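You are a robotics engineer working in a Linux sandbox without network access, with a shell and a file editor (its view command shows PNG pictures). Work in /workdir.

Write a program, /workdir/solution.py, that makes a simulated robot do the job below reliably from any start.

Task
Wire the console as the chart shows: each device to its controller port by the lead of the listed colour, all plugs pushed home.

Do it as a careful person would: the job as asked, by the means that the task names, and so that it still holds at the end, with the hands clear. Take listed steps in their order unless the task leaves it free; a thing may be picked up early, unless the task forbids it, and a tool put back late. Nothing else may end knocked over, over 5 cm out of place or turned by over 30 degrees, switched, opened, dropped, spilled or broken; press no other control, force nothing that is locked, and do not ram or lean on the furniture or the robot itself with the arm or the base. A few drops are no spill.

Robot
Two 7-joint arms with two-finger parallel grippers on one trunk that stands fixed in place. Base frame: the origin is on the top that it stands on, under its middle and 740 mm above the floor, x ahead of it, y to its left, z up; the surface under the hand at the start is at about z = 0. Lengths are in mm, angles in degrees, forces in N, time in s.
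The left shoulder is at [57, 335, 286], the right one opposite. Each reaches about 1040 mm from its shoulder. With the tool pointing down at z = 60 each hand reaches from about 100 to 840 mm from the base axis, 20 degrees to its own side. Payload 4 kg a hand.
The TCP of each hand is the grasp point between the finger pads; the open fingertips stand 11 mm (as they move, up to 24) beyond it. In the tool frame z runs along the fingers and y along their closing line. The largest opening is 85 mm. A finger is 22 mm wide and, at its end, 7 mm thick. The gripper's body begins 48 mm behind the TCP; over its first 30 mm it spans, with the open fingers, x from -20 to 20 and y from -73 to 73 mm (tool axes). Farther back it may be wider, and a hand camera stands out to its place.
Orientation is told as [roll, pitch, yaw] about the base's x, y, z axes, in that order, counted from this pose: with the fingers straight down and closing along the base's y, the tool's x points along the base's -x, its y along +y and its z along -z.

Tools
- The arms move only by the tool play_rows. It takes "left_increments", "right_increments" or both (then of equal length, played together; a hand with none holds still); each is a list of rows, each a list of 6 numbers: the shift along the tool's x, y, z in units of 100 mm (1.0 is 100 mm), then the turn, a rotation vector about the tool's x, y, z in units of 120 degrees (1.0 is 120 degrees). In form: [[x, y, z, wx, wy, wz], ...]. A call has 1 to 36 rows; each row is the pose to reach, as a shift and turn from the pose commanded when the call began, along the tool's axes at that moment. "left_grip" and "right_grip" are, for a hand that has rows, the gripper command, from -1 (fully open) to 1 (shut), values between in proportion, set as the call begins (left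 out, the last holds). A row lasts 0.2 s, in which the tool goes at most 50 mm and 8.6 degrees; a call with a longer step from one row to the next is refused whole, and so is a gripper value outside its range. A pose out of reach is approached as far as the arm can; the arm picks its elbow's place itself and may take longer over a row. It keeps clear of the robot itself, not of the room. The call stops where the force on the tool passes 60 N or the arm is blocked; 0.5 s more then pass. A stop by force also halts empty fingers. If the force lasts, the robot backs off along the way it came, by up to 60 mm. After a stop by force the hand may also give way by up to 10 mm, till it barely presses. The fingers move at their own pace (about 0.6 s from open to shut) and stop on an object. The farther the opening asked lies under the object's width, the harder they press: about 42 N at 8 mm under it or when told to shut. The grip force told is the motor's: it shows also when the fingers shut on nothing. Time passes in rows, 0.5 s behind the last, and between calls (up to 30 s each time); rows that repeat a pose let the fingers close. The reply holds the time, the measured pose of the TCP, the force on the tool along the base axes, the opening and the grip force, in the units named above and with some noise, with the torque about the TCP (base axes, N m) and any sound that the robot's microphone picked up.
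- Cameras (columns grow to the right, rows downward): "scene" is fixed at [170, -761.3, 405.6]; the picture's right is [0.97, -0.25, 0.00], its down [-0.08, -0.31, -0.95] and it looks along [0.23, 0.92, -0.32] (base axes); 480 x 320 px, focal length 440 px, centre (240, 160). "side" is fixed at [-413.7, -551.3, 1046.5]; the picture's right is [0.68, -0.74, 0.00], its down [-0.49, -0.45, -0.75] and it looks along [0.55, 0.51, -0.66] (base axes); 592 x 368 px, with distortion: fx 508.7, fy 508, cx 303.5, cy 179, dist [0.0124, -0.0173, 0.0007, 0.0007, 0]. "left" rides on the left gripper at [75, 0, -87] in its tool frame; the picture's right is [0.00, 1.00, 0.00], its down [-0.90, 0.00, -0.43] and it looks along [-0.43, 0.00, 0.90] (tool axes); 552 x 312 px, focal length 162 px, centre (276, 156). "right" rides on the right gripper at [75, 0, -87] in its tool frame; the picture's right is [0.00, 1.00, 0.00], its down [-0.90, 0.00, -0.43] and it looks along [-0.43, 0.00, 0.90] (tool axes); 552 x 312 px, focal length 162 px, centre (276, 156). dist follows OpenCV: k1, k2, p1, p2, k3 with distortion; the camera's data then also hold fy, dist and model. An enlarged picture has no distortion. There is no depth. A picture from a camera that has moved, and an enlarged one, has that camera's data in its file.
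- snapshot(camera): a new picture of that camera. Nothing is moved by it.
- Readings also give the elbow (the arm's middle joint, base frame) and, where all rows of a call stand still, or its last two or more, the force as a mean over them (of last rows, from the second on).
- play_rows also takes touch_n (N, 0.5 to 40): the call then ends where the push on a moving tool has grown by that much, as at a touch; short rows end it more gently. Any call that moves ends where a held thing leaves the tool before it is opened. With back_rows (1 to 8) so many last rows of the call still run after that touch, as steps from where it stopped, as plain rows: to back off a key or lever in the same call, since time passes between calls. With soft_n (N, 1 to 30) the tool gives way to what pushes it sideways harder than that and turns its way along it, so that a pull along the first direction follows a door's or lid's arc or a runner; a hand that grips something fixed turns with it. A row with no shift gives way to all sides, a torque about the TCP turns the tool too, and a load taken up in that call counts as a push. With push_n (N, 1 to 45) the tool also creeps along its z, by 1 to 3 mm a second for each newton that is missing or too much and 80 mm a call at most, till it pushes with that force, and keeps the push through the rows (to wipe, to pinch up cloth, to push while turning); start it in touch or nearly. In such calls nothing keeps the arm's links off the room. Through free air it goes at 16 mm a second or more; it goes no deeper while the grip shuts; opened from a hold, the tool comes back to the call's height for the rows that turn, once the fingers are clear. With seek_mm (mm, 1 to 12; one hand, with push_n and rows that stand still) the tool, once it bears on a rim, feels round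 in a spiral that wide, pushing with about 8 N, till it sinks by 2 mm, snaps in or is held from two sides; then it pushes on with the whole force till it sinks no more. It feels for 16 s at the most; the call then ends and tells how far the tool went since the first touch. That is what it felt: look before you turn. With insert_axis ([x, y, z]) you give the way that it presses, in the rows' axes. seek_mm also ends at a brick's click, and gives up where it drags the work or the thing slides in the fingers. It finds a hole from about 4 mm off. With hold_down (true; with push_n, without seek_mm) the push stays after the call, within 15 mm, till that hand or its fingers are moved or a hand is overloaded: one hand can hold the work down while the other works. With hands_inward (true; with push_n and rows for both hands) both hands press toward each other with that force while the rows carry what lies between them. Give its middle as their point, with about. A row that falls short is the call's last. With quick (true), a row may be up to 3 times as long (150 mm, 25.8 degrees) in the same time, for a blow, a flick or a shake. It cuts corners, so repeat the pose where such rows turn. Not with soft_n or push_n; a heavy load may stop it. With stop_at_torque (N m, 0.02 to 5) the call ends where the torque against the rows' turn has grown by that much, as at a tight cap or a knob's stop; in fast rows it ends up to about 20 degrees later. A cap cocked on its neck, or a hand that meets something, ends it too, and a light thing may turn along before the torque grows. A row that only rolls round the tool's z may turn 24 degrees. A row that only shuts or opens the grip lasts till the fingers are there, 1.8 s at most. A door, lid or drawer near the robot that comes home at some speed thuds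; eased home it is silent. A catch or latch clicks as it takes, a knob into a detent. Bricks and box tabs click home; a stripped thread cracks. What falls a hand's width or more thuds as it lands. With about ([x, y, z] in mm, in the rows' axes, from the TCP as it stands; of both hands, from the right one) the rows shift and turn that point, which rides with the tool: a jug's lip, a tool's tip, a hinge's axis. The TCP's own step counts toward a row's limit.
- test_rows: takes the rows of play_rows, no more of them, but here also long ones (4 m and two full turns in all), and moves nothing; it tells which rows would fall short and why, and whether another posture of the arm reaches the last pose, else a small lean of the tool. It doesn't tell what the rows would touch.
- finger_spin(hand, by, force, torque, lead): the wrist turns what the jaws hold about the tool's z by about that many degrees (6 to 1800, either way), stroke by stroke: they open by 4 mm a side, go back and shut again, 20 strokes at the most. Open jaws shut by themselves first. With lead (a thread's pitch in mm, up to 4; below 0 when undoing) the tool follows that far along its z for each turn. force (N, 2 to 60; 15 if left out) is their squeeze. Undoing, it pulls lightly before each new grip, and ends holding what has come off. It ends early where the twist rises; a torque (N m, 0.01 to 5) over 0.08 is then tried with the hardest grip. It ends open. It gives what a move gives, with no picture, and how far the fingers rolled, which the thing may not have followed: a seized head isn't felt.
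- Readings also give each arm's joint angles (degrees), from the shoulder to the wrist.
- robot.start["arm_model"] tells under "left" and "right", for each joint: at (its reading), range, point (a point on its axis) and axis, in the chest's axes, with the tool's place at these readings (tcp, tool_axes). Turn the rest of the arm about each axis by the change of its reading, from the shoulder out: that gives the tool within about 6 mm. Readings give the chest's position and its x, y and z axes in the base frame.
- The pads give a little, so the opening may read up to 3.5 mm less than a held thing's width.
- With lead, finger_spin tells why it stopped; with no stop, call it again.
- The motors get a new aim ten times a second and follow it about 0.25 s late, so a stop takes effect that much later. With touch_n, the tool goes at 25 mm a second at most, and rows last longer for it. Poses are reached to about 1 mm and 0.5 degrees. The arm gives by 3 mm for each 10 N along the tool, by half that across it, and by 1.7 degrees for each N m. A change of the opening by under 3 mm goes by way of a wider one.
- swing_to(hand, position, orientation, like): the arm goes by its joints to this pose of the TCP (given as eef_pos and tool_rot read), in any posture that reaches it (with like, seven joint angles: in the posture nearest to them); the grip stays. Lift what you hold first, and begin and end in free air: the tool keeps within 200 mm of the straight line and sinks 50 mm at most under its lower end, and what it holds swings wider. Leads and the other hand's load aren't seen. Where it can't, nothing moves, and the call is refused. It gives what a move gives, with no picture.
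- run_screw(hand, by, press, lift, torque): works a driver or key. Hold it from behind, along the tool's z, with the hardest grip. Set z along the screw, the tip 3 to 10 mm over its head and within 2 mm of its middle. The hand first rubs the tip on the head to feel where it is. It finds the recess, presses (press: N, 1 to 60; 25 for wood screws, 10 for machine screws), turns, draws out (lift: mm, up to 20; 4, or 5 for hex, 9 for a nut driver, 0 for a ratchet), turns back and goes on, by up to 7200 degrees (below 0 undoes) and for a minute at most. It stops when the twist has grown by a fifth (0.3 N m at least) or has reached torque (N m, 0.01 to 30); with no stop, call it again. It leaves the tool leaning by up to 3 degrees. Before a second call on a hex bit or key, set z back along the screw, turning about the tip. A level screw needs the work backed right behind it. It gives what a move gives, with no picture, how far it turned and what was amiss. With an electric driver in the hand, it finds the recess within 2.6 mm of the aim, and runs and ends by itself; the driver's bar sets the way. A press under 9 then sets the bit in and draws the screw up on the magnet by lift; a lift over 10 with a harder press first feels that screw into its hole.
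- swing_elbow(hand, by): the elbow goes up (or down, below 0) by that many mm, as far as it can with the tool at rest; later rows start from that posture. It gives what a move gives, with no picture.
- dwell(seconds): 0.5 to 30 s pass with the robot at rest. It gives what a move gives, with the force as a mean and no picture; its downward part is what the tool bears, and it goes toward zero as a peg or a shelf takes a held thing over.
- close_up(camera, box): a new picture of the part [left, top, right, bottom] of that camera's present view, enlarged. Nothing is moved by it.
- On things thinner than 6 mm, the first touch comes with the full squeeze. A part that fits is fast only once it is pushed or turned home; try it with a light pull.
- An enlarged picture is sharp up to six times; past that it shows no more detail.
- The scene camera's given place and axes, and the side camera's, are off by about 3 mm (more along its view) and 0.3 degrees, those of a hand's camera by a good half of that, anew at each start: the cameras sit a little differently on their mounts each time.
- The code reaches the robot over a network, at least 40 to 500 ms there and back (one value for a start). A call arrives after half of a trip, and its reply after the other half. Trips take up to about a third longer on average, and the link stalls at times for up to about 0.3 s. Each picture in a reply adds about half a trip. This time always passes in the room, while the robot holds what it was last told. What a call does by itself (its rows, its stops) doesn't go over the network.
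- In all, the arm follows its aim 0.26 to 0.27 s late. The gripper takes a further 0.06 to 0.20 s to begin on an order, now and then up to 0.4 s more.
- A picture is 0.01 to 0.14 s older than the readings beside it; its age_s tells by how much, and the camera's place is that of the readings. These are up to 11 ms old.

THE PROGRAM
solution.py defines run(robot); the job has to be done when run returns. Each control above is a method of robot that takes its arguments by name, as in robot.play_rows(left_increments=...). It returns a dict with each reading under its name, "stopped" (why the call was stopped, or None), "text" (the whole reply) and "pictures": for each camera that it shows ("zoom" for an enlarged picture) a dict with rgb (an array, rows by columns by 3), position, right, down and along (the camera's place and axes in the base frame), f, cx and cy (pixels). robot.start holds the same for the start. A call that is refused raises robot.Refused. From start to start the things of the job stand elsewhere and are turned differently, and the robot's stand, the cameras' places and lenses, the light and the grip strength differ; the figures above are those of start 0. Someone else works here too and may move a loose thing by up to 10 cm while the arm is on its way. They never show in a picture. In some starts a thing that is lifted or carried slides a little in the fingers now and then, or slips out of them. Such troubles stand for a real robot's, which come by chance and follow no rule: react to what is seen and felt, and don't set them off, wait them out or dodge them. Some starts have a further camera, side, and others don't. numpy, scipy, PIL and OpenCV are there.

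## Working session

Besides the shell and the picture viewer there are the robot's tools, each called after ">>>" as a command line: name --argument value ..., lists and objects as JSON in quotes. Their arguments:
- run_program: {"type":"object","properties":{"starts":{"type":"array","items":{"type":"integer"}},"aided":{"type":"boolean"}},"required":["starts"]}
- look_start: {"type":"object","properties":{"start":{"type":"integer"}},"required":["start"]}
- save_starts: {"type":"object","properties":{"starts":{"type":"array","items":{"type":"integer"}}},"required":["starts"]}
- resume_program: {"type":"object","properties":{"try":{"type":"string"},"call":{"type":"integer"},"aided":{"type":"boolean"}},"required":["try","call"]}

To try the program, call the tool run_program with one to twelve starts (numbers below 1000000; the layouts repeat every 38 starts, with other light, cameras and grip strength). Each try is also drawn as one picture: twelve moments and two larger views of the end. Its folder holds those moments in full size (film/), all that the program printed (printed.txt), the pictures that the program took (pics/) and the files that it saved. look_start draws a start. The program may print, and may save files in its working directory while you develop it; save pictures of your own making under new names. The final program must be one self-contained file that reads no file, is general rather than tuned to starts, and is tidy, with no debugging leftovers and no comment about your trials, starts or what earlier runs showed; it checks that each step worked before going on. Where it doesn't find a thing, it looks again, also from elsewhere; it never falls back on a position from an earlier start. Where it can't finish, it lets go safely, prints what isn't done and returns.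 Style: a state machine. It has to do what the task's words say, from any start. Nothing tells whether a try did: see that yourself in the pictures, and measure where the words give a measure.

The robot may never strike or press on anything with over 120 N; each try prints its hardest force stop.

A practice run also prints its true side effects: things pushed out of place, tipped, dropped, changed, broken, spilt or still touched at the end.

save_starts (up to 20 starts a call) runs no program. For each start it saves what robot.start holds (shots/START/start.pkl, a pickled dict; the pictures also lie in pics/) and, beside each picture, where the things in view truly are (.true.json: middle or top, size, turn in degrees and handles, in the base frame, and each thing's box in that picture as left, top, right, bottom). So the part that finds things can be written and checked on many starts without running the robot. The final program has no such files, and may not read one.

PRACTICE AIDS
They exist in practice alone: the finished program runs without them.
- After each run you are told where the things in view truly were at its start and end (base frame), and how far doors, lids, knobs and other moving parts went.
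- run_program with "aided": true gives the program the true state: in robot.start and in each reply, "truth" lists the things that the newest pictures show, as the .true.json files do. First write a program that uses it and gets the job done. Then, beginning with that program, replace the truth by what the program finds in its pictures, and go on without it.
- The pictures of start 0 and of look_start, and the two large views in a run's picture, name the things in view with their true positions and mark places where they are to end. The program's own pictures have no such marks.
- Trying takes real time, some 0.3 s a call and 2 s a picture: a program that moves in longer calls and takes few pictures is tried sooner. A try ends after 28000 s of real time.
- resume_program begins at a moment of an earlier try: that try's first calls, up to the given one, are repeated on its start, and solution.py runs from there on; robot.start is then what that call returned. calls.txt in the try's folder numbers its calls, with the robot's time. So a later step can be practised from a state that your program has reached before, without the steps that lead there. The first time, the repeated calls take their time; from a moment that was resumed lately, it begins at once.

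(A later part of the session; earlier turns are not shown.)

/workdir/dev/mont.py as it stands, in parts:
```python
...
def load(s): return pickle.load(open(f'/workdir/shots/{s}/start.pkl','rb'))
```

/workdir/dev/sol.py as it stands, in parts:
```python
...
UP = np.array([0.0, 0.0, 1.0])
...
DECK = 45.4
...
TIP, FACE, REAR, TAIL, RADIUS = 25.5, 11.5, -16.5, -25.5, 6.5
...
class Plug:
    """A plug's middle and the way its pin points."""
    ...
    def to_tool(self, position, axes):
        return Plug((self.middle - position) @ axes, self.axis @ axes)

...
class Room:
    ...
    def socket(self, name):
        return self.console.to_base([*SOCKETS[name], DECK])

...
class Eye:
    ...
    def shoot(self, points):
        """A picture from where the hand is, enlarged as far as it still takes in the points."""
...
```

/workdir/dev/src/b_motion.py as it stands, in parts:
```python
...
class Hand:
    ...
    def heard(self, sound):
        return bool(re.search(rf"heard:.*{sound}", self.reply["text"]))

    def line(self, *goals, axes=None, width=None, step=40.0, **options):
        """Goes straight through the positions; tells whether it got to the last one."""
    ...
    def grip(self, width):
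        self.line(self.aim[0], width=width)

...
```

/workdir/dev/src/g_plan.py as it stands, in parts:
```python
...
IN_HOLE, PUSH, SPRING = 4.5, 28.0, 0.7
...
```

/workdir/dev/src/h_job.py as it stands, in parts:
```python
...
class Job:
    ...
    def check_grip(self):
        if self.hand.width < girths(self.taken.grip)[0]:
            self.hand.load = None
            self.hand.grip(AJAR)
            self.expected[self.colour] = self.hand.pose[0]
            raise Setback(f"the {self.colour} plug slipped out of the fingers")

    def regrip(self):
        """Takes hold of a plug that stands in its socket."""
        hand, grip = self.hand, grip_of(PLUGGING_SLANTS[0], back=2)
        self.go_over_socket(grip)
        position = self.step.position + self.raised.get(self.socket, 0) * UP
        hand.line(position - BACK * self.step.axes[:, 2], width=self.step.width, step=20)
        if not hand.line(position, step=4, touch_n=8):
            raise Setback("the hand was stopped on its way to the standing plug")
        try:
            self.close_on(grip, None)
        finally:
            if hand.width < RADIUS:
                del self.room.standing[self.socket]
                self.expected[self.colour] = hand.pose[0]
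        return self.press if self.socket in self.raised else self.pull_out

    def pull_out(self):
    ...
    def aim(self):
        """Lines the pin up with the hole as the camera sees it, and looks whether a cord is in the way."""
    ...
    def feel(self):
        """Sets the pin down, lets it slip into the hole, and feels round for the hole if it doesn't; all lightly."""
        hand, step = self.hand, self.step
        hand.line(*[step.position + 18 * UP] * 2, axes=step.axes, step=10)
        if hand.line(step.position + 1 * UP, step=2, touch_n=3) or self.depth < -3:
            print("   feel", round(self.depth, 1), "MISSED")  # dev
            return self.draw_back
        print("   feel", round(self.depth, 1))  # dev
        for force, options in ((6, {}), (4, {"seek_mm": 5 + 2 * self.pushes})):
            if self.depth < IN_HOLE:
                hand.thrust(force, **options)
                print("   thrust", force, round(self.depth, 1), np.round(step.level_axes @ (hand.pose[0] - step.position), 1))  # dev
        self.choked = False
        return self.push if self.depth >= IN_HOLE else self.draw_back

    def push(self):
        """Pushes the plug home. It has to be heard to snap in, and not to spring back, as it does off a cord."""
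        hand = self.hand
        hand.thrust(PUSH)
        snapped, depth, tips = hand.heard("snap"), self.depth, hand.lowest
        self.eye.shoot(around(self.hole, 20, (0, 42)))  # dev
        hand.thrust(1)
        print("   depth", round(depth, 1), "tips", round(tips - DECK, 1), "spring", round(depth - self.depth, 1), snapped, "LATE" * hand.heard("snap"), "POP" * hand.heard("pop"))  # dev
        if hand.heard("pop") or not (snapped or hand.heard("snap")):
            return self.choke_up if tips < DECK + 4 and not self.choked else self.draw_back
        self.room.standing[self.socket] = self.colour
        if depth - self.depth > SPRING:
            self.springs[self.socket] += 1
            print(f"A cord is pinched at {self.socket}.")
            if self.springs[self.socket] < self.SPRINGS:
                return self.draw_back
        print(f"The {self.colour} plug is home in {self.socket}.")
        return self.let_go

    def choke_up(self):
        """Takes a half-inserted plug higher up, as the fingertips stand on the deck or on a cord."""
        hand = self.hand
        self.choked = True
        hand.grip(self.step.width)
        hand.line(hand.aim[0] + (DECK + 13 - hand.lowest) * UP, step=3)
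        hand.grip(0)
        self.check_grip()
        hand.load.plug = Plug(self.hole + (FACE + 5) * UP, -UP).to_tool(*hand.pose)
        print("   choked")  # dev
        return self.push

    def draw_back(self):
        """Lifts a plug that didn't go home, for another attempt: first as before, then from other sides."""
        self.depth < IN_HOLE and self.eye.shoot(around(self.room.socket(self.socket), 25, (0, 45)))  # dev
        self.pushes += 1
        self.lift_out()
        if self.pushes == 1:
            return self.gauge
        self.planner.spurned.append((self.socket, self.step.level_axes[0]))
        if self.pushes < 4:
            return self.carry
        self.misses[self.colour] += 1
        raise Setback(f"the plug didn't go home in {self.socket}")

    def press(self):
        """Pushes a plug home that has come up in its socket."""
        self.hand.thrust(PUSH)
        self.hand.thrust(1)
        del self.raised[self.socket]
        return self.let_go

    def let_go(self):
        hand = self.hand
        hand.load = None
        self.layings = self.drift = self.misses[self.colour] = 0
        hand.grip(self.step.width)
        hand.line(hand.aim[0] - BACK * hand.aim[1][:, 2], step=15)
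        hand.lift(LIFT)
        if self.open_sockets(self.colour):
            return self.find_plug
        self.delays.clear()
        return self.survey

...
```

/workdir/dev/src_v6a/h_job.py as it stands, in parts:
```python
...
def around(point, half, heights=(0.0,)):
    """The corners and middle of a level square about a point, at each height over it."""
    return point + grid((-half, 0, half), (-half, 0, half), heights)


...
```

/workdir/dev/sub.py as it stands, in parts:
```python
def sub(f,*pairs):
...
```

```bash
cd /workdir/dev; sed -n 255,276p /workdir/runs/019_start20/printed.txt | cut -c1-200; cat at.py | head -40
```

```text
   [195] close_up
   [196] t=492.2 (2) play_ l [378.0, -190.7, 145.5] F [0.7, 0.3, 0.5] w 12.8 q [40, 56, -12, 56, -19, 78, -69]
   [197] close_up
   gauge 0.44 [-0.9  0.9  0.4] 0
   [198] t=495.6 (3) play_ l [377.7, -188.8, 126.0] F [0.4, 0.2, 0.1] w 12.8 q [39, 57, -12, 57, -19, 76, -68]
   [199] t=497.6 (3) play_ l [376.7, -188.2, 95.1] F [-0.3, 0.0, -1.1] w 12.8 q [39, 59, -12, 59, -19, 72, -67]
   [200] close_up
   over {}
   ring [-0.8  0.5]
   [201] t=499.2 (2) play_ l [377.9, -190.1, 92.4] F [-0.6, 0.1, 0.1] w 12.8 q [39, 60, -12, 58, -19, 72, -67]
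   [202] t=501.1 (3) play_ l [377.6, -189.4, 87.2] F [-0.4, 0.1, 0.6] w 12.8 q [39, 60, -12, 59, -19, 72, -66] stopped in row 6 (left hand): the force on the tool changed by as much as was asked; the 
   feel 1.7
   [203] t=503.5 (3) play_ l [377.6, -189.8, 86.9] F [-2.1, 2.0, 5.1] w 12.8 q [39, 60, -12, 58, -19, 72, -66]
   thrust 6 2.0 [-0.7 -0.3]
   [204] t=507.7 (7) play_ l [376.4, -189.0, 80.3] F [-1.3, 0.0, 0.9] w 12.8 q [39, 60, -12, 60, -19, 70, -66] the left tool went since the first touch: [-1.2, 0.9, -6.5] stopped in row 8 (left hand):
   thrust 4 8.6 [-1.4 -1.5]
   [205] t=510.1 (4) play_ l [377.3, -189.0, 72.3] F [-3.3, 8.7, 28.4] w 12.8 q [39, 61, -12, 60, -20, 70, -65] heard: snap
   [206] close_up
   [207] t=512.9 (4) play_ l [377.0, -189.0, 73.0] F [3.0, -0.6, 2.7] w 12.8 q [39, 60, -12, 60, -19, 69, -66]
   depth 16.5 tips 0.6 spring 0.5 True  
The red plug is home in BUZZER.
   [208] t=514.1 (2) play_ l [375.5, -188.6, 72.5] F [-0.4, -0.8, 1.0] w 21.5 q [39, 60, -12, 61, -19, 69, -66]
# at.py RUNSTART:n,n ... : the program's picture at (or first after) my call number n; fN = film frame
import sys,pickle
from lib import *
I=[];N=[];cols=3;W=552;C={}
for a in sys.argv[1:]:
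    if a.startswith('cols='): cols=int(a[5:]); continue
    if a.startswith('w='): W=int(a[2:]); continue
    r,ns=a.split(':'); r=r if 'start' in r else r.replace('_','_start')
    L=C.get(r) or C.setdefault(r,readlog(r))
    for n in ns.split(','):
        if n[0]=='f':
            F=pickle.load(open(f'/workdir/runs/{r}/film.pkl','rb')); lo,hi=map(int,n[1:].split('-'))
            P=[(k,cv2.imdecode(j,-1)) for k,j in F if lo<=k<=hi]
        else:
            lo,hi=map(int,n.split('-')) if '-' in n else (int(n),10**6)
            P=[(k,list(L[k][2]['pictures'].values())[0]['rgb']) for k in range(lo,min(hi+1,len(L))) if L[k][2].get('pictures')]
            if '-' not in n: P=P[:1]
        for k,i in P: I.append(cv2.resize(i,(W,int(W*i.shape[0]/i.shape[1])),interpolation=cv2.INTER_AREA)); N.append(f'{r[9:]}:{k}')
mont(I,cols,'/workdir/view/a.png',N)
```

View /workdir/runs/019_start20/film.png

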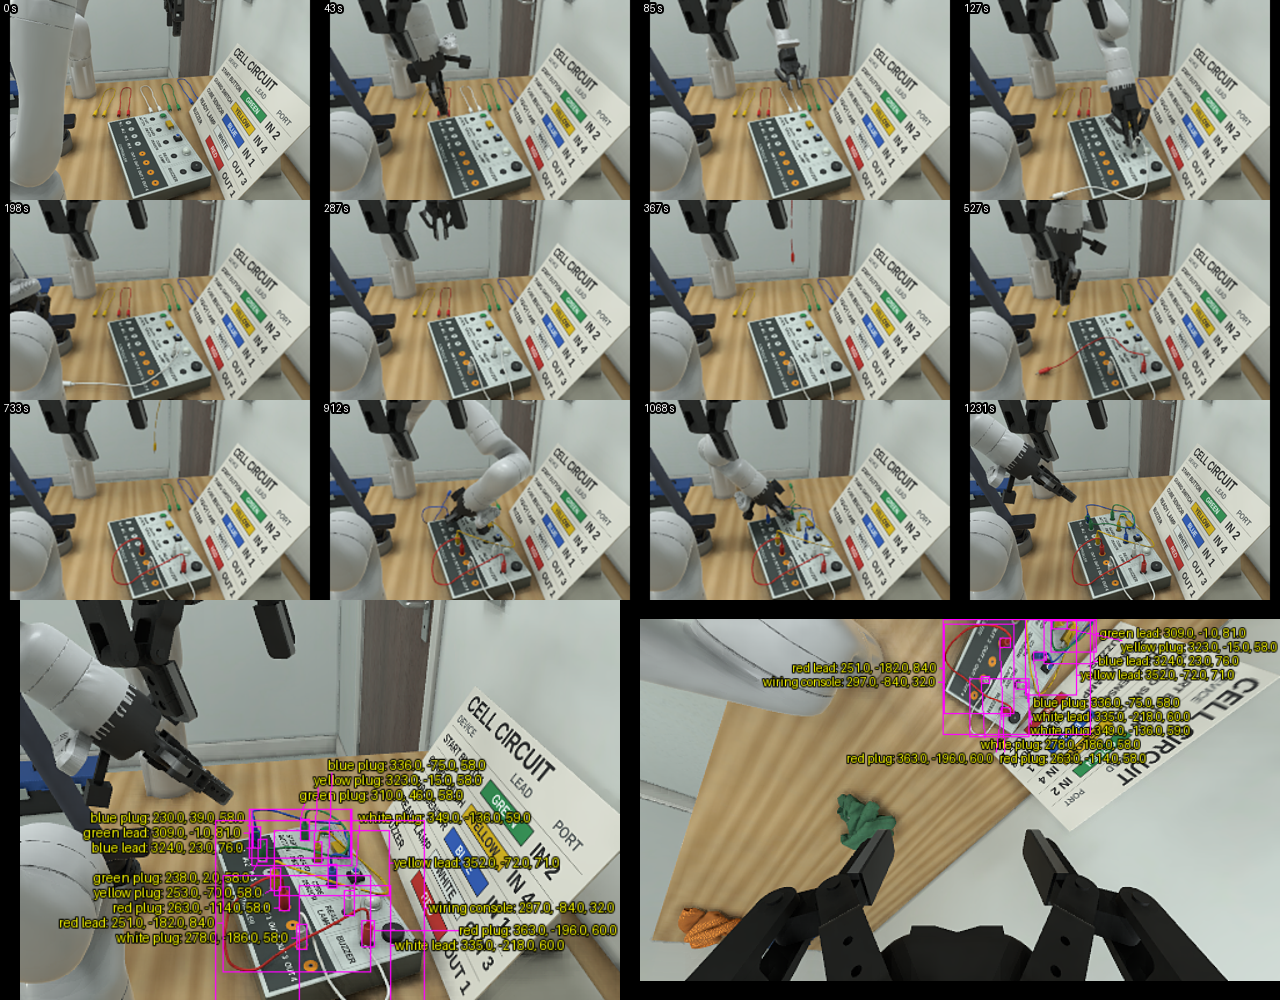

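```bash
cd /workdir/dev; python3 at.py 019_20:195-207,467,470,484,486,489 cols=3 w=552
```

```text
(no output)
```

View /workdir/view/a.png

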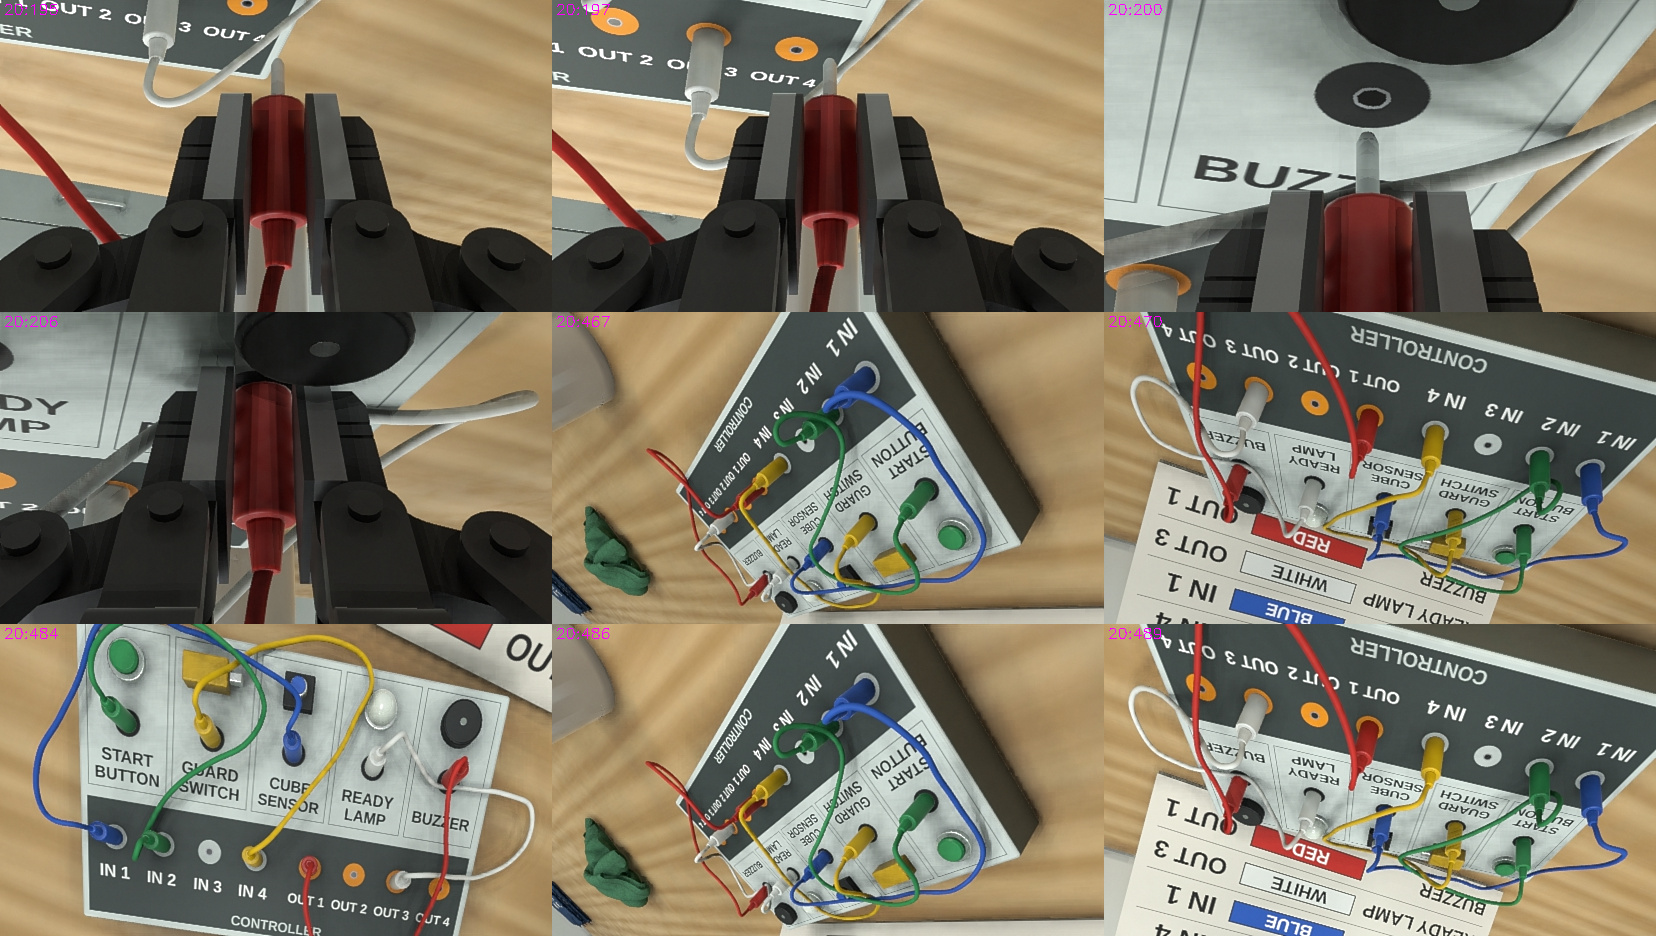

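```bash
cd /workdir/runs; for r in 016 017 018 019; do echo $r; cat ${r}_start*/printed.txt | grep -E "^   depth.*True" | awk '{print $6}' | sort -n | uniq -c | tr '\n' ';'; echo; done; cd ../dev; cat t_reb.py; grep -n "def thrust" -A32 src/b_motion.py; grep -n "def is_covered" -B2 -A32 src/f_plugs.py; grep -n "def standing_height" -A28 src/f_plugs.py; grep -n "SPRING\b" src/*.py
```

```text
016

017
     64 True;      2 0.5;      1 0.6;      3 0.7;      2 0.8;      1 0.9;      1 1.0;      1 1.1;      2 1.2;      2 1.5;      1 2.0;
018
      1 -0.4;      2 -0.3;      2 -0.2;     24 -0.1;     12 -0.0;     23 0.0;     20 0.1;      1 0.4;
019
      1 -1.1;      1 -0.3;      2 -0.2;     12 -0.1;     20 -0.0;     17 0.0;     21 0.1;      3 0.2;      1 0.3;      2 0.5;
import re,sys,glob
for f in sorted(glob.glob(f'/workdir/runs/{sys.argv[1]}_start*/printed.txt')):
    L=open(f).read().split('\n'); out=[]
    for i,l in enumerate(L):
        if 'is home' in l:
            mv=lambda ls:[x for x in ls if re.match(r'   \[\d+\] t=',x)]
            a=mv(L[:i])[-1]; b=mv(L[i:])[0]
            z=lambda x: float(re.search(r'l \[[^,]*, [^,]*, ([^\]]*)\]',x).group(1)); F=lambda x: float(re.search(r'F \[[^,]*, [^,]*, ([^\]]*)\]',x).group(1))
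            out.append(f"{l.split(' in ')[1][:5]}:{z(b)-z(a):.1f}({F(a):.0f})")
    print(f.split('/')[-2],*out)
82:    def thrust(self, force, **options):
83-        """Pushes the held plug along its axis."""
84-        self.line(*[self.aim[0]] * 8, push_n=force, insert_axis=self.load.plug.axis.tolist(), **options)
85-
86-    def swing(self, q):
87-        position, axes = (x[0] for x in self.arm.forward(q)[:2])
88-        angles = Rotation.from_matrix(axes @ TOOL_DOWN).as_euler("xyz", degrees=True)
89-        try:
90-            self.reply = self.robot.swing_to(hand=self.side, position=position.tolist(),
91-                                             orientation=angles.tolist(), like=q.tolist())
92-        except self.robot.Refused:
93-            return False
94-        self.aim = (position, axes) if np.linalg.norm(self.pose[0] - position) < 6 else self.pose
95-        return True
96-
97-    def follow(self, vias):
98-        """Swings through the postures, and turns back where a cord pulls or the arm meets something."""
99-        for q in vias:
100-            before = self.joints
101-            if not self.swing(q):
102-                return False
103-            if re.search("leant on|was blocked", self.reply["text"]):
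104-                self.note_obstacle(q)
105-                self.swing(before)
106-                raise Setback("the arm met something")
107-            if self.is_held_back:
108-                self.swing(before)
109-                raise Snag("a cord holds the hand back")
110-            if self.reply["stopped"]:
111-                raise Setback(f"a swing ended early: {self.reply['stopped']}")
112-        return True
113-
114-    def note_obstacle(self, goal):
105:def standing_height(views, plug, colour):
106-    """How far above this pose a plug is seen to stand in its socket, or None if the socket is empty."""
107-    if not any(is_standing(view, plug, colour) for view in views):
108-        return None
109-    shifts = grid((-1, 0, 1), (-1, 0, 1), np.arange(-2, 14))
110-    middles, axes = plug.middle + shifts, np.tile(plug.axis, (len(shifts), 1))
111-    scores = np.mean([edge_scores([view], middles, axes, 0.8) + 0.3 * plug_scores(view, colour, middles, axes)
112-                      for view in views], 0)
113-    return shifts[(scores - 0.03 * (shifts[:, 2] > 3)).argmax(), 2]
114-
115-
116-def in_plain_sight(view, room, points):
117-    """Whether nothing known stands between the camera and each point."""
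118-    sight = points[:, None] + np.linspace(0, 0.9, 30)[:, None] ** 2 * (view.position - points)[:, None]
119-    balls = room.fixed_balls()
120-    past = segment_distance(balls[:, :3], points[:, None], view.position) - balls[:, 3]
121-    return (view.sees(points) & (past.min(1) > 0)
122-            & (np.minimum(room.to_ground(sight), room.to_things(sight)).min(1) > 0))
123-
124-
125-def find_plugs(view, room):
126-    """For each colour, the plugs that lie on the table or the console, the clearest first."""
127-    cell = 1.5
128-    radius = np.linalg.norm(sheet(*[np.arange(-15, 15.1, cell)] * 2, 0), axis=-1)
129-    core, around = radius < 5.5, (radius > 9) & (radius < 15)
130-    kernel = (core / core.sum() - around / around.sum()).astype(np.float32)
131-    tries = grid(np.arange(-12, 13, 3), (-1.5, 0, 1.5), np.arange(0, 360, 15))
132-    axes = heading(tries[:, 2])
133-    shifts = tries[:, :1] * axes + tries[:, 1:2] * np.cross(UP, axes)
src/g_plan.py:9:IN_HOLE, PUSH, SPRING = 4.5, 28.0, 0.7
src/h_job.py:501:        if depth - self.depth > SPRING:
```

```bash
cd /workdir/runs; for f in 018_start*/printed.txt 019_start*/printed.txt; do awk -v F=$f '/^   \[[0-9]+\] t=/{p2=p1;p1=$0} /^   depth.*True/{ if ($6>=0.2 || $6<=-0.3) {print F, $0; print "    " substr(p2,1,100); print "    " substr(p1,1,100)} }' $f; done; cd ../dev; cat src/f_plugs.py | sed -n 1,104p;  sed -n 150,195p src/f_plugs.py
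```

```text
018_start13/printed.txt    depth 16.9 tips 1.7 spring -0.4 True  
       [402] t=742.6 (8) play_ l [384.9, 18.5, 72.4] F [-3.7, 2.1, 24.6] w 12.8 q [2, 43, -22, 130, -107
       [404] t=745.0 (8) play_ l [385.0, 18.6, 72.2] F [-0.3, -4.9, 0.1] w 12.8 q [2, 43, -22, 130, -105
018_start15/printed.txt    depth 15.0 tips 5.4 spring -0.3 True  
       [240] t=491.8 (4) play_ l [316.1, 29.2, 76.8] F [-4.0, 4.4, 26.2] w 12.8 q [56, 44, -28, 113, -12
       [242] t=494.3 (4) play_ l [316.3, 29.5, 76.8] F [0.9, 0.1, 3.2] w 12.8 q [55, 43, -28, 113, -120,
018_start16/printed.txt    depth 18.4 tips 4.3 spring -0.3 True  
       [173] t=359.5 (4) play_ l [305.8, -172.9, 76.0] F [-4.6, 5.8, 25.7] w 12.8 q [42, 42, -14, 108, 1
       [175] t=362.1 (4) play_ l [305.7, -173.0, 75.9] F [-0.5, -2.8, 1.3] w 12.8 q [44, 41, -12, 107, 1
018_start16/printed.txt    depth 15.1 tips 3.5 spring 0.4 True  
       [567] t=1274.1 (8) play_ l [270.3, -33.5, 72.7] F [-1.1, 3.5, 31.2] w 13.1 q [28, 66, -30, 70, -4
       [569] t=1276.7 (8) play_ l [270.1, -33.1, 73.5] F [-2.4, -0.9, 1.7] w 13.1 q [28, 66, -30, 71, -4
019_start16/printed.txt    depth 16.9 tips 2.5 spring -0.3 True  
       [201] t=412.2 (4) play_ l [253.9, -60.5, 72.9] F [-1.6, 4.6, 25.8] w 12.7 q [45, 44, 15, 117, -72
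       [203] t=414.8 (3) play_ l [253.6, -60.7, 73.0] F [-0.6, -2.2, 3.1] w 12.7 q [46, 43, 15, 117, -71
019_start17/printed.txt    depth 15.0 tips 2.4 spring 0.2 True  
       [47] t=115.5 (4) play_ l [327.3, -63.9, 73.0] F [-4.4, 6.3, 28.5] w 12.7 q [61, 42, -20, 130, 111
       [49] t=117.9 (4) play_ l [327.7, -64.1, 73.7] F [0.7, -0.5, 2.6] w 12.7 q [61, 41, -20, 129, 110,
019_start17/printed.txt    depth 12.9 tips 2.4 spring 0.2 True  
       [394] t=893.0 (5) play_ l [303.8, 102.0, 72.9] F [-1.9, 1.4, 28.8] w 12.7 q [78, 42, -1, 123, 54,
       [396] t=895.5 (7) play_ l [304.2, 102.3, 73.4] F [0.7, 1.3, 1.8] w 12.7 q [77, 41, -1, 123, 54, 5
019_start20/printed.txt    depth 17.0 tips 0.6 spring 0.3 True  
       [53] t=131.9 (4) play_ l [346.6, -122.7, 72.1] F [-3.1, 3.9, 23.7] w 12.7 q [61, 38, 18, 120, 71,
       [55] t=134.8 (3) play_ l [346.5, -122.0, 72.7] F [0.6, -3.1, 0.5] w 12.7 q [61, 38, 17, 119, 75, 
019_start20/printed.txt    depth 16.5 tips 0.6 spring 0.5 True  
       [205] t=510.1 (4) play_ l [377.3, -189.0, 72.3] F [-3.3, 8.7, 28.4] w 12.8 q [39, 61, -12, 60, -2
       [207] t=512.9 (4) play_ l [377.0, -189.0, 73.0] F [3.0, -0.6, 2.7] w 12.8 q [39, 60, -12, 60, -19
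019_start21/printed.txt    depth 14.1 tips 2.1 spring 0.5 True  
       [287] t=638.3 (6) play_ l [297.6, 21.2, 73.3] F [-3.9, 1.6, 25.9] w 12.7 q [35, 39, 15, 120, -62,
       [289] t=640.9 (7) play_ l [297.6, 21.1, 74.0] F [-1.4, -2.8, 1.5] w 12.7 q [36, 39, 15, 120, -62,
019_start23/printed.txt    depth 17.3 tips 5.3 spring -1.1 True  
       [228] t=640.2 (4) play_ l [387.8, 15.8, 76.5] F [-6.2, 3.1, 25.9] w 12.8 q [29, 39, 13, 119, -75,
       [230] t=643.6 (4) play_ l [387.6, 15.4, 75.6] F [-2.6, -1.8, 0.5] w 12.8 q [30, 39, 14, 119, -74,
019_start23/printed.txt    depth 14.4 tips 2.8 spring 0.2 True  
       [261] t=739.2 (6) play_ l [326.2, 70.7, 74.1] F [-2.7, 4.2, 28.3] w 12.9 q [39, 54, -25, 85, 26, 
       [263] t=742.6 (5) play_ l [326.0, 71.1, 74.5] F [0.0, 1.1, 3.0] w 12.9 q [38, 53, -25, 86, 26, 82


# ---------------------------------------------------------------- the plugs

# Points on and around a plug's outline: along its axis, across it, and the weight of its colour there.
OUTLINE = np.vstack([np.c_[points, np.full(len(points), weight / len(points))] for weight, points in (
    (0.40, grid((-12, -7, -2.5, 2, 7), (-5.2, 0, 5.2))),
    (0.20, grid((FACE - 1.3,), (-4.5, -2, 2, 4.5))),
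    (0.15, grid((REAR + 1.3,), (-5, 5))),
    (0.25, np.vstack([grid((-19, -21.5, -24), (-1.4, 1.4)), grid((-28, -31), (0,))])),
    (-0.40, grid((-12, -7, -2.5, 2, 7), (-7.8, 7.8))),
    (-0.25, grid((FACE + 1.3, FACE + 4), (-4.7, 4.7))),
    (-0.15, grid((FACE + 3, 19, 29, 33), (0,))),
    (-0.20, grid((REAR - 1.5, -23), (-5.8, 5.8))))])


# The edges of a plug: along its axis, out from it, the angle round it from the side that faces the camera,
# the edge's normal (along and out), and its weight. Angles over 90 are the far rims of the body's ends.
EDGES = np.vstack([np.c_[points, np.full(len(points), weight / len(points))] for weight, points in (
    (0.18, grid((FACE - 0.1,), (6.2,), np.linspace(-66, 66, 7), (1,), (0,))),
    (0.08, grid((FACE - 0.1,), (6.2,), (-150, -128, 128, 150), (1,), (0,))),
    (0.18, grid((REAR + 0.1,), (6.2,), np.linspace(-66, 66, 7), (-1,), (0,))),
    (0.10, grid((REAR + 0.1,), (6.2,), (-134, -120, 120, 134), (-1,), (0,))),
    (0.08, grid((19, 22.5), (1.75,), (-90, 90), (0,), (1,))),
    (0.20, grid((TIP - 0.1,), (0.6,), (-90, 0, 90), (1,), (0,))),
    (0.06, grid((-23,), (3.0,), (-90, 90), (0,), (1,))),
    (0.12, grid((TAIL,), (2.6,), (-60, 0, 60), (-1,), (0,))))])


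def plug_scores(view, colour, middles, axes):
    """How well plugs in these poses match the picture (1 at best)."""
    sight = unit(middles - view.position)
    side = unit(np.cross(axes, sight))
    cosine = np.abs((axes * sight).sum(-1, keepdims=True))
    along, across, weight = OUTLINE.T
    end = np.sign(along) * (np.minimum(np.abs(along - FACE), np.abs(along - REAR)) < 4.5)
    bulge = end * np.sqrt(np.maximum(RADIUS ** 2 - across ** 2, 0)) * cosine / np.sqrt(1.05 - cosine ** 2)
    points = middles[:, None] + (along + bulge)[..., None] * axes[:, None] + across[:, None] * side[:, None]
    pixels = view.project(points)
    return np.where(view.holds(pixels), lookup(view.colours[colour], pixels), 0.5) @ weight


def fit_plug(views, colour, plug, moves, turns, span=1.0):
    """The best pose near the given one, and its score. It may shift along the moves and turn about the turns."""
    ways = len(moves) + len(turns)
    steps = grid(*[np.arange(-2, 3) if ways < 5 else (-1, 0, 1)] * ways)
    for size in span * np.array([2.0, 2.0, 1.5, 1.0, 1.0, 0.6, 0.4, 0.25]):
        middles = plug.middle + size * steps[:, :len(moves)] @ np.reshape(moves, (-1, 3))
        axes = unit(plug.axis + np.cross(size * 0.06 * steps[:, len(moves):] @ np.reshape(turns, (-1, 3)), plug.axis))
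        scores = np.mean([plug_scores(view, colour, middles, axes) for view in views], 0)
        best = scores > scores.max() - 0.003
        plug = Plug(middles[best].mean(0), unit(axes[best].mean(0)))
    return plug, float(scores.max())


def edge_scores(views, middles, axes, reach):
    """How well the edges of plugs in these poses lie within reach of edges in the picture (0.5 is very well).

    Further views show the same plug at the same place of the picture; only the edges that all have count.
    """
    eye = views[0].position
    side = unit(np.cross(axes, middles - eye))
    own_axes = np.stack([axes, np.cross(axes, side), side], 1)
    along, out, angle, normal_along, normal_out, weight = EDGES.T
    hidden = normal_along * (((eye - middles) * axes).sum(1, keepdims=True) - along) < 0
    radial = heading(angle)[:, [2, 0, 1]] * np.where(hidden & (np.abs(angle) > 90), -1, 1)[..., None]
    points = middles[:, None] + (out[:, None] * radial + np.outer(along, [1, 0, 0])) @ own_axes
    normals = (normal_out[:, None] * radial + np.outer(normal_along, [1, 0, 0])) @ own_axes
    pixels = views[0].project(points + np.multiply.outer(reach * np.array([-3, -1, 1, 3]), normals))
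    contrasts = np.linalg.norm(np.diff([lookup(view.tones, pixels) for view in views], axis=1), axis=-1)
    return (contrasts[:, 1] / (contrasts.sum(1) + 0.12)).min(0) @ weight


def fit_held(views, plug, position, axes):
    """The pose of a plug between the pads of a hand in this pose, where it may have slid and turned; and its score.

    Its distance from the camera shows poorly, so it is taken to pass near the same spot of the pads as before.
    """
    hinge, sight = axes[:, 1], unit(plug.middle - views[0].position)
    pivot = plug.at((position + (FINGERTIP - BITE) * axes[:, 2] - plug.middle) @ plug.axis)
    moves = np.array([np.cross(hinge, sight), sight, hinge])
    coarse = grid(np.arange(-12, 12.1, 0.5), np.arange(-6, 7, 3), np.arange(-2.4, 2.5, 0.8), (-3, 0, 3))
    fine = grid(*[np.arange(-2, 3)] * 4) * [0.3, 1.2, 0.25, 1.2]
    fits = []
    for best in np.outer(np.arange(-54, 64, 9), [0, 0, 0, 1]):
        for changes, reach in ((coarse, 0.5), (fine, 0.3), (fine / 2, 0.25), (fine / 4, 0.25)):
            tries = best + changes
            turn = np.radians(tries[:, 3:])
            plugs = Plug(plug.middle + tries[:, :3] @ moves,
                         plug.axis * np.cos(turn) + np.cross(hinge, plug.axis) * np.sin(turn))
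            astray = np.cross(plugs.middle - pivot, plugs.axis) @ hinge
            scores = (edge_scores(views, plugs.middle, plugs.axis, reach)
                      - 0.04 * astray ** 2 / (astray ** 2 + 6) - 0.02 * turn[:, 0] ** 2 / (turn[:, 0] ** 2 + 0.02))
            best = tries[scores.argmax()]
        fits.append((plugs[scores.argmax()], float(scores.max())))
    return max(fits, key=lambda fit: fit[1])


def is_standing(view, plug, colour):
    """Whether the picture shows a plug's body where it stands when it is home."""
    parts = plug.at(FACE - np.array([[2, 4, 6], [14, 18, 22]]))
    return view.holds(view.project(parts)).all() and view.sample(view.colours[colour], parts).mean(1).min() > 0.3


    for colour, plug, score in sorted(found, key=lambda entry: -entry[2]):
        others = [other.at(np.array([-32.0, -20, -8, 4])) for other in plugs[colour]]
        apart = [segment_distance(other, view.position, plug.middle).min() for other in others]
        if (score > (0.7 if colour == "white" else 0.6) and min(apart, default=99) > 9
                and in_plain_sight(view, room, plug.middle[None])[0]):
            plugs[colour].append(plug)
    return plugs


def bare_cords(view, room, plug, colour, reach):
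    """Places within reach of a lying plug where its cord lies alone, each as a plug that is PINCH ahead of it."""
    points = plug.middle + grid(*[np.arange(-reach, reach, 2)] * 2, (0,))
    points[:, 2] = room.ground(points) + 2
    others = np.max([view.colours[name] for name in COLOURS if name not in (colour, "white")], 0)
    own = view.colours[colour] * (1 - cv2.dilate(others, np.ones((7, 7))))
    distances = np.linalg.norm(points - plug.middle, axis=1)
    points = points[(view.sample(own, points) > 0.6) & (distances > 36) & (distances < reach)
                    & ~(room.on_console(points, 25) & (colour == "white"))]
    if not len(points):
        return []
    points, ways = points[in_plain_sight(view, room, points)], heading(np.arange(0, 180, 10))
    lines = points[:, None, None] + ways[:, None] * np.arange(-12, 13, 4)[:, None]
    beside = lines + np.multiply.outer([-7, 7], np.cross(UP, ways))[:, None, :, None]
    scores = view.sample(own, lines).mean(2) - np.maximum(view.sample(own, beside), clutter(view, room, beside)).max((0, 3))
    found = []
    for k in np.argsort(-scores.max(1)):
        if scores[k].max() > 0.45 and all(np.linalg.norm(points[k] - other.at(-PINCH)) > 25 for other in found):
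            way = ways[scores[k].argmax()]
            way = way * np.copysign(1, way @ (plug.middle - points[k]))
            found.append(Plug(points[k] + (RADIUS - 2) * UP + PINCH * way, way))
    return found


def cord_over(view, hole, colours):
    """Which of these colours of lead, if any, is seen low over a socket."""
    points = around(hole, 6, (2, 6, 10, 14))
    shares = {colour: view.sample(view.colours[colour], points).mean() for colour in colours if colour != "white"}
    print("   over", {c: round(float(v), 2) for c, v in shares.items() if v > 0.02})  # dev
    return max((colour for colour in shares if shares[colour] > 0.08), key=shares.get, default=None)


def clutter(view, room, points):
    """How far each point on the ground is covered by a lead, as the picture shows it."""
    painted = np.max([view.sample(view.colours[name], points) for name in COLOURS if name != "white"], 0)
    white = view.sample(view.colours["white"], points) * ~room.on_console(points, 10)
    return np.maximum(painted, white) * view.sees(points)
```

```bash
cd /workdir/dev; python3 at.py 018_16:560-568 019_21:280-288 019_20:48-54 cols=3 w=552; grep -n "def is_covered" -B1 -A16 src/*.py
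```

```text
src/d_console.py-63-
src/d_console.py:64:def is_covered(view, hole):
src/d_console.py-65-    """Whether something of another colour is seen across a socket's ring."""
src/d_console.py-66-    tones = view.sample(view.tones, hole + np.multiply.outer([5, 6.5, 8], heading(np.arange(0, 360, 10)))).reshape(-1, 3)
src/d_console.py-67-    hues = tones - tones.mean(1, keepdims=True)
src/d_console.py-68-    return (np.linalg.norm(hues - np.median(hues, 0), axis=1) > 0.22).mean() > 0.1
src/d_console.py-69-
src/d_console.py-70-
src/d_console.py-71-def ring_errors(view, console, rings):
src/d_console.py-72-    """How far, in mm across the line of sight, the rings are seen from where the console has them."""
src/d_console.py-73-    points = console.to_base([[*SOCKETS[name], DECK] for name in rings])
src/d_console.py-74-    return (view.project(points) - list(rings.values())) * view.depth(points)[:, None] / view.f
src/d_console.py-75-
src/d_console.py-76-
src/d_console.py-77-def fit_console(views, console, calibrate=False, reach=14):
src/d_console.py-78-    """The console's place from its rings; to calibrate, the camera's place on its mount is fitted along with it."""
src/d_console.py-79-    def errors(x):
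src/d_console.py-80-        if calibrate:
```

View /workdir/view/a.png

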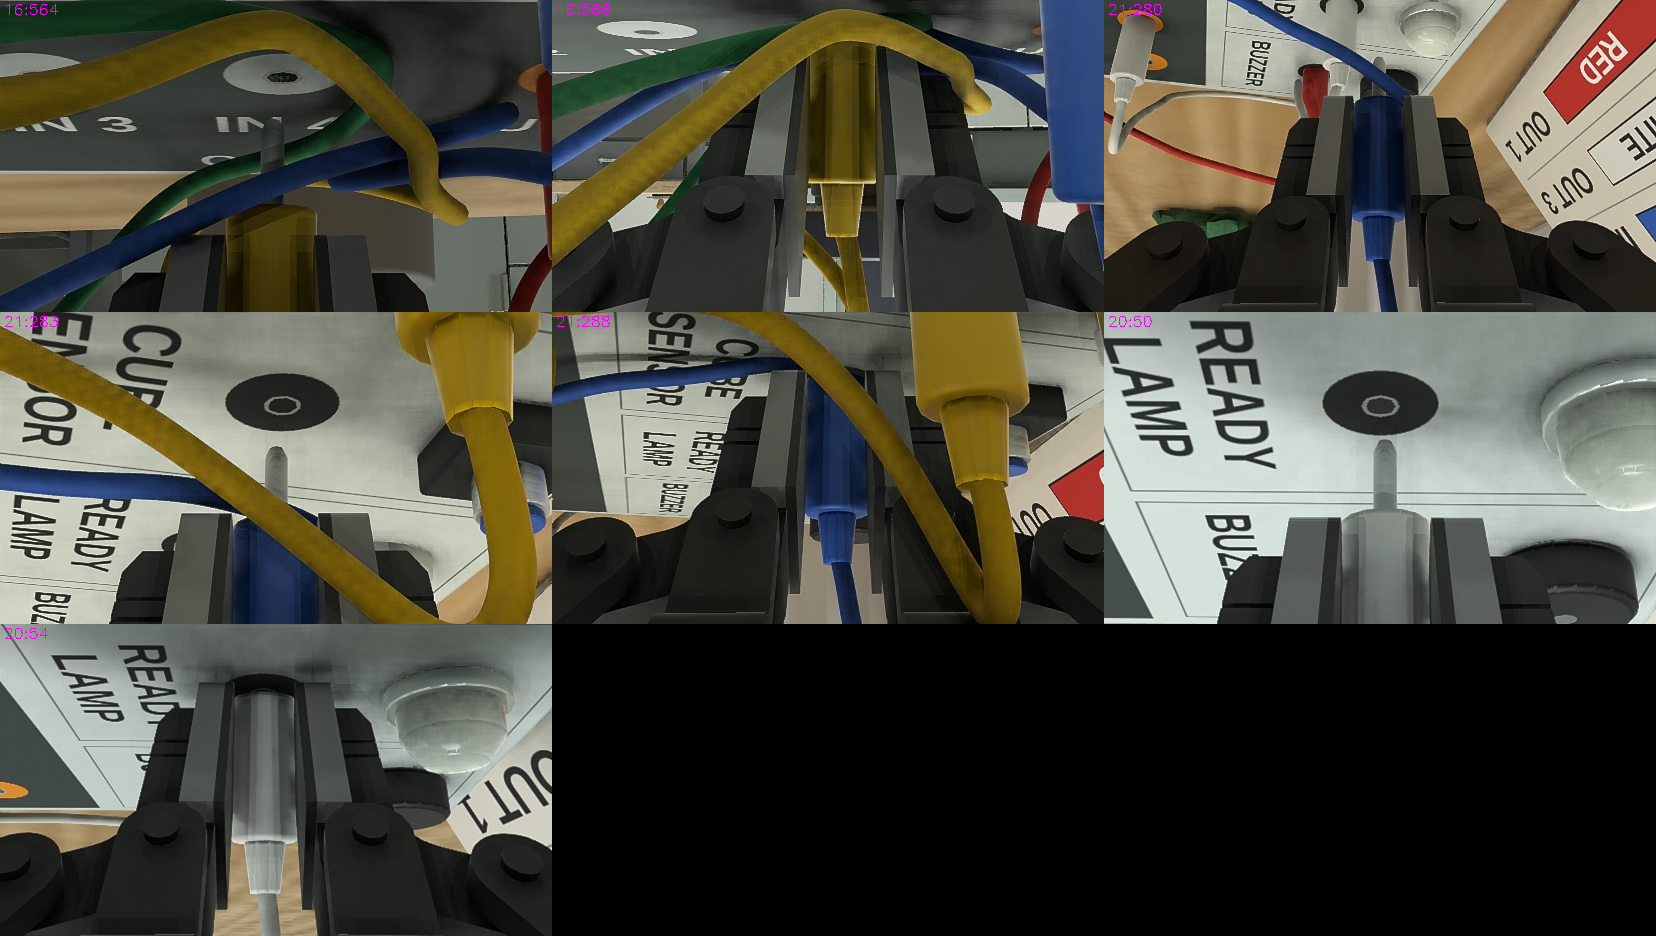

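```bash
cd /workdir/dev; cp -r src src_v8; cat > e_tmp.py <<'EOF'
from sub import sub
sub('g_plan.py', ("IN_HOLE, PUSH, SPRING = 4.5, 28.0, 0.7", "IN_HOLE, PUSH, SPRING = 4.5, 28.0, 0.33"))
sub('h_job.py',
 (("    def push(self):", "    def draw_back(self):"), '''    def push(self):
        """Pushes the plug home. It has to be heard to snap in, and not to spring back, as it does off a cord."""
        hand, standing = self.hand, self.room.standing
        self.thrust(PUSH)
        depth, tips = self.depth, hand.lowest
        self.eye.shoot(around(self.hole, 20, (0, 42)))  # dev
        self.thrust(1)
        springy = depth - self.depth > SPRING
        print("   depth", round(depth, 1), "tips", round(tips - DECK, 1), "spring", round(depth - self.depth, 1), self.socket in standing, "LATE" * hand.heard("snap"), "POP" * hand.heard("pop"))  # dev
        if self.socket in standing and not springy:
            print(f"The {self.colour} plug is home in {self.socket}.")
            return self.let_go
        if tips < DECK + 4.5 and not self.choked:
            return self.choke_up
        if self.socket in standing:
            print(f"A cord is pinched at {self.socket}.")
            self.springs[self.socket] += 1
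        return self.let_go if self.socket in standing and self.springs[self.socket] >= self.SPRINGS else self.draw_back

    def thrust(self, force, **options):
        """Pushes the held plug at its socket, and listens whether the latch takes or lets go."""
        self.hand.thrust(force, **options)
        if self.hand.heard("snap"):
            self.room.standing[self.socket] = self.colour
        if self.hand.heard("pop"):
            self.room.standing.pop(self.socket, None)

    def choke_up(self):
        """Takes the plug higher up, as the fingertips stand on the deck or on a cord."""
        hand = self.hand
        self.choked = True
        hand.grip(self.step.width)
        hand.line(hand.aim[0] + (DECK + 13 - hand.lowest) * UP, step=3)
        hand.grip(0)
        self.check_grip()
        hand.load.plug = Plug(self.hole + (FACE + 3) * UP, -UP).to_tool(*hand.pose)
        print("   choked")  # dev
        return self.push

'''),
 (("    def press(self):", "    def let_go(self):"), ""),
 ("                hand.thrust(force, **options)\n", "                self.thrust(force, **options)\n"),
 ("        return self.press if self.socket in self.raised else self.pull_out\n",
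  "        self.hole, self.choked = self.room.socket(self.socket), False\n        return self.push if self.raised.pop(self.socket, None) else self.pull_out\n"),
)
EOF
python3 e_tmp.py; git diff --stat 2>/dev/null; diff src_v8/h_job.py src/h_job.py | head -120; grep -n "def heard" -A6 src/b_motion.py
```

```text
286c286,287
<         return self.press if self.socket in self.raised else self.pull_out
---
>         self.hole, self.choked = self.room.socket(self.socket), False
>         return self.push if self.raised.pop(self.socket, None) else self.pull_out
485c486
<                 hand.thrust(force, **options)
---
>                 self.thrust(force, **options)
492,494c493,495
<         hand = self.hand
<         hand.thrust(PUSH)
<         snapped, depth, tips = hand.heard("snap"), self.depth, hand.lowest
---
>         hand, standing = self.hand, self.room.standing
>         self.thrust(PUSH)
>         depth, tips = self.depth, hand.lowest
496,502c497,505
<         hand.thrust(1)
<         print("   depth", round(depth, 1), "tips", round(tips - DECK, 1), "spring", round(depth - self.depth, 1), snapped, "LATE" * hand.heard("snap"), "POP" * hand.heard("pop"))  # dev
<         if hand.heard("pop") or not (snapped or hand.heard("snap")):
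<             return self.choke_up if tips < DECK + 4 and not self.choked else self.draw_back
<         self.room.standing[self.socket] = self.colour
<         if depth - self.depth > SPRING:
<             self.springs[self.socket] += 1
---
>         self.thrust(1)
>         springy = depth - self.depth > SPRING
>         print("   depth", round(depth, 1), "tips", round(tips - DECK, 1), "spring", round(depth - self.depth, 1), self.socket in standing, "LATE" * hand.heard("snap"), "POP" * hand.heard("pop"))  # dev
>         if self.socket in standing and not springy:
>             print(f"The {self.colour} plug is home in {self.socket}.")
>             return self.let_go
>         if tips < DECK + 4.5 and not self.choked:
>             return self.choke_up
>         if self.socket in standing:
504,507c507,516
<             if self.springs[self.socket] < self.SPRINGS:
<                 return self.draw_back
<         print(f"The {self.colour} plug is home in {self.socket}.")
<         return self.let_go
---
>             self.springs[self.socket] += 1
>         return self.let_go if self.socket in standing and self.springs[self.socket] >= self.SPRINGS else self.draw_back
> 
>     def thrust(self, force, **options):
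>         """Pushes the held plug at its socket, and listens whether the latch takes or lets go."""
>         self.hand.thrust(force, **options)
>         if self.hand.heard("snap"):
>             self.room.standing[self.socket] = self.colour
>         if self.hand.heard("pop"):
>             self.room.standing.pop(self.socket, None)
510c519
<         """Takes a half-inserted plug higher up, as the fingertips stand on the deck or on a cord."""
---
>         """Takes the plug higher up, as the fingertips stand on the deck or on a cord."""
517c526
<         hand.load.plug = Plug(self.hole + (FACE + 5) * UP, -UP).to_tool(*hand.pose)
---
>         hand.load.plug = Plug(self.hole + (FACE + 3) * UP, -UP).to_tool(*hand.pose)
533,539d541
< 
<     def press(self):
<         """Pushes a plug home that has come up in its socket."""
<         self.hand.thrust(PUSH)
<         self.hand.thrust(1)
<         del self.raised[self.socket]
<         return self.let_go
49:    def heard(self, sound):
50-        return bool(re.search(rf"heard:.*{sound}", self.reply["text"]))
51-
52-    def line(self, *goals, axes=None, width=None, step=40.0, **options):
53-        """Goes straight through the positions; tells whether it got to the last one."""
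54-        origin, start_axes = self.aim
55-        axes = start_axes if axes is None else axes
```

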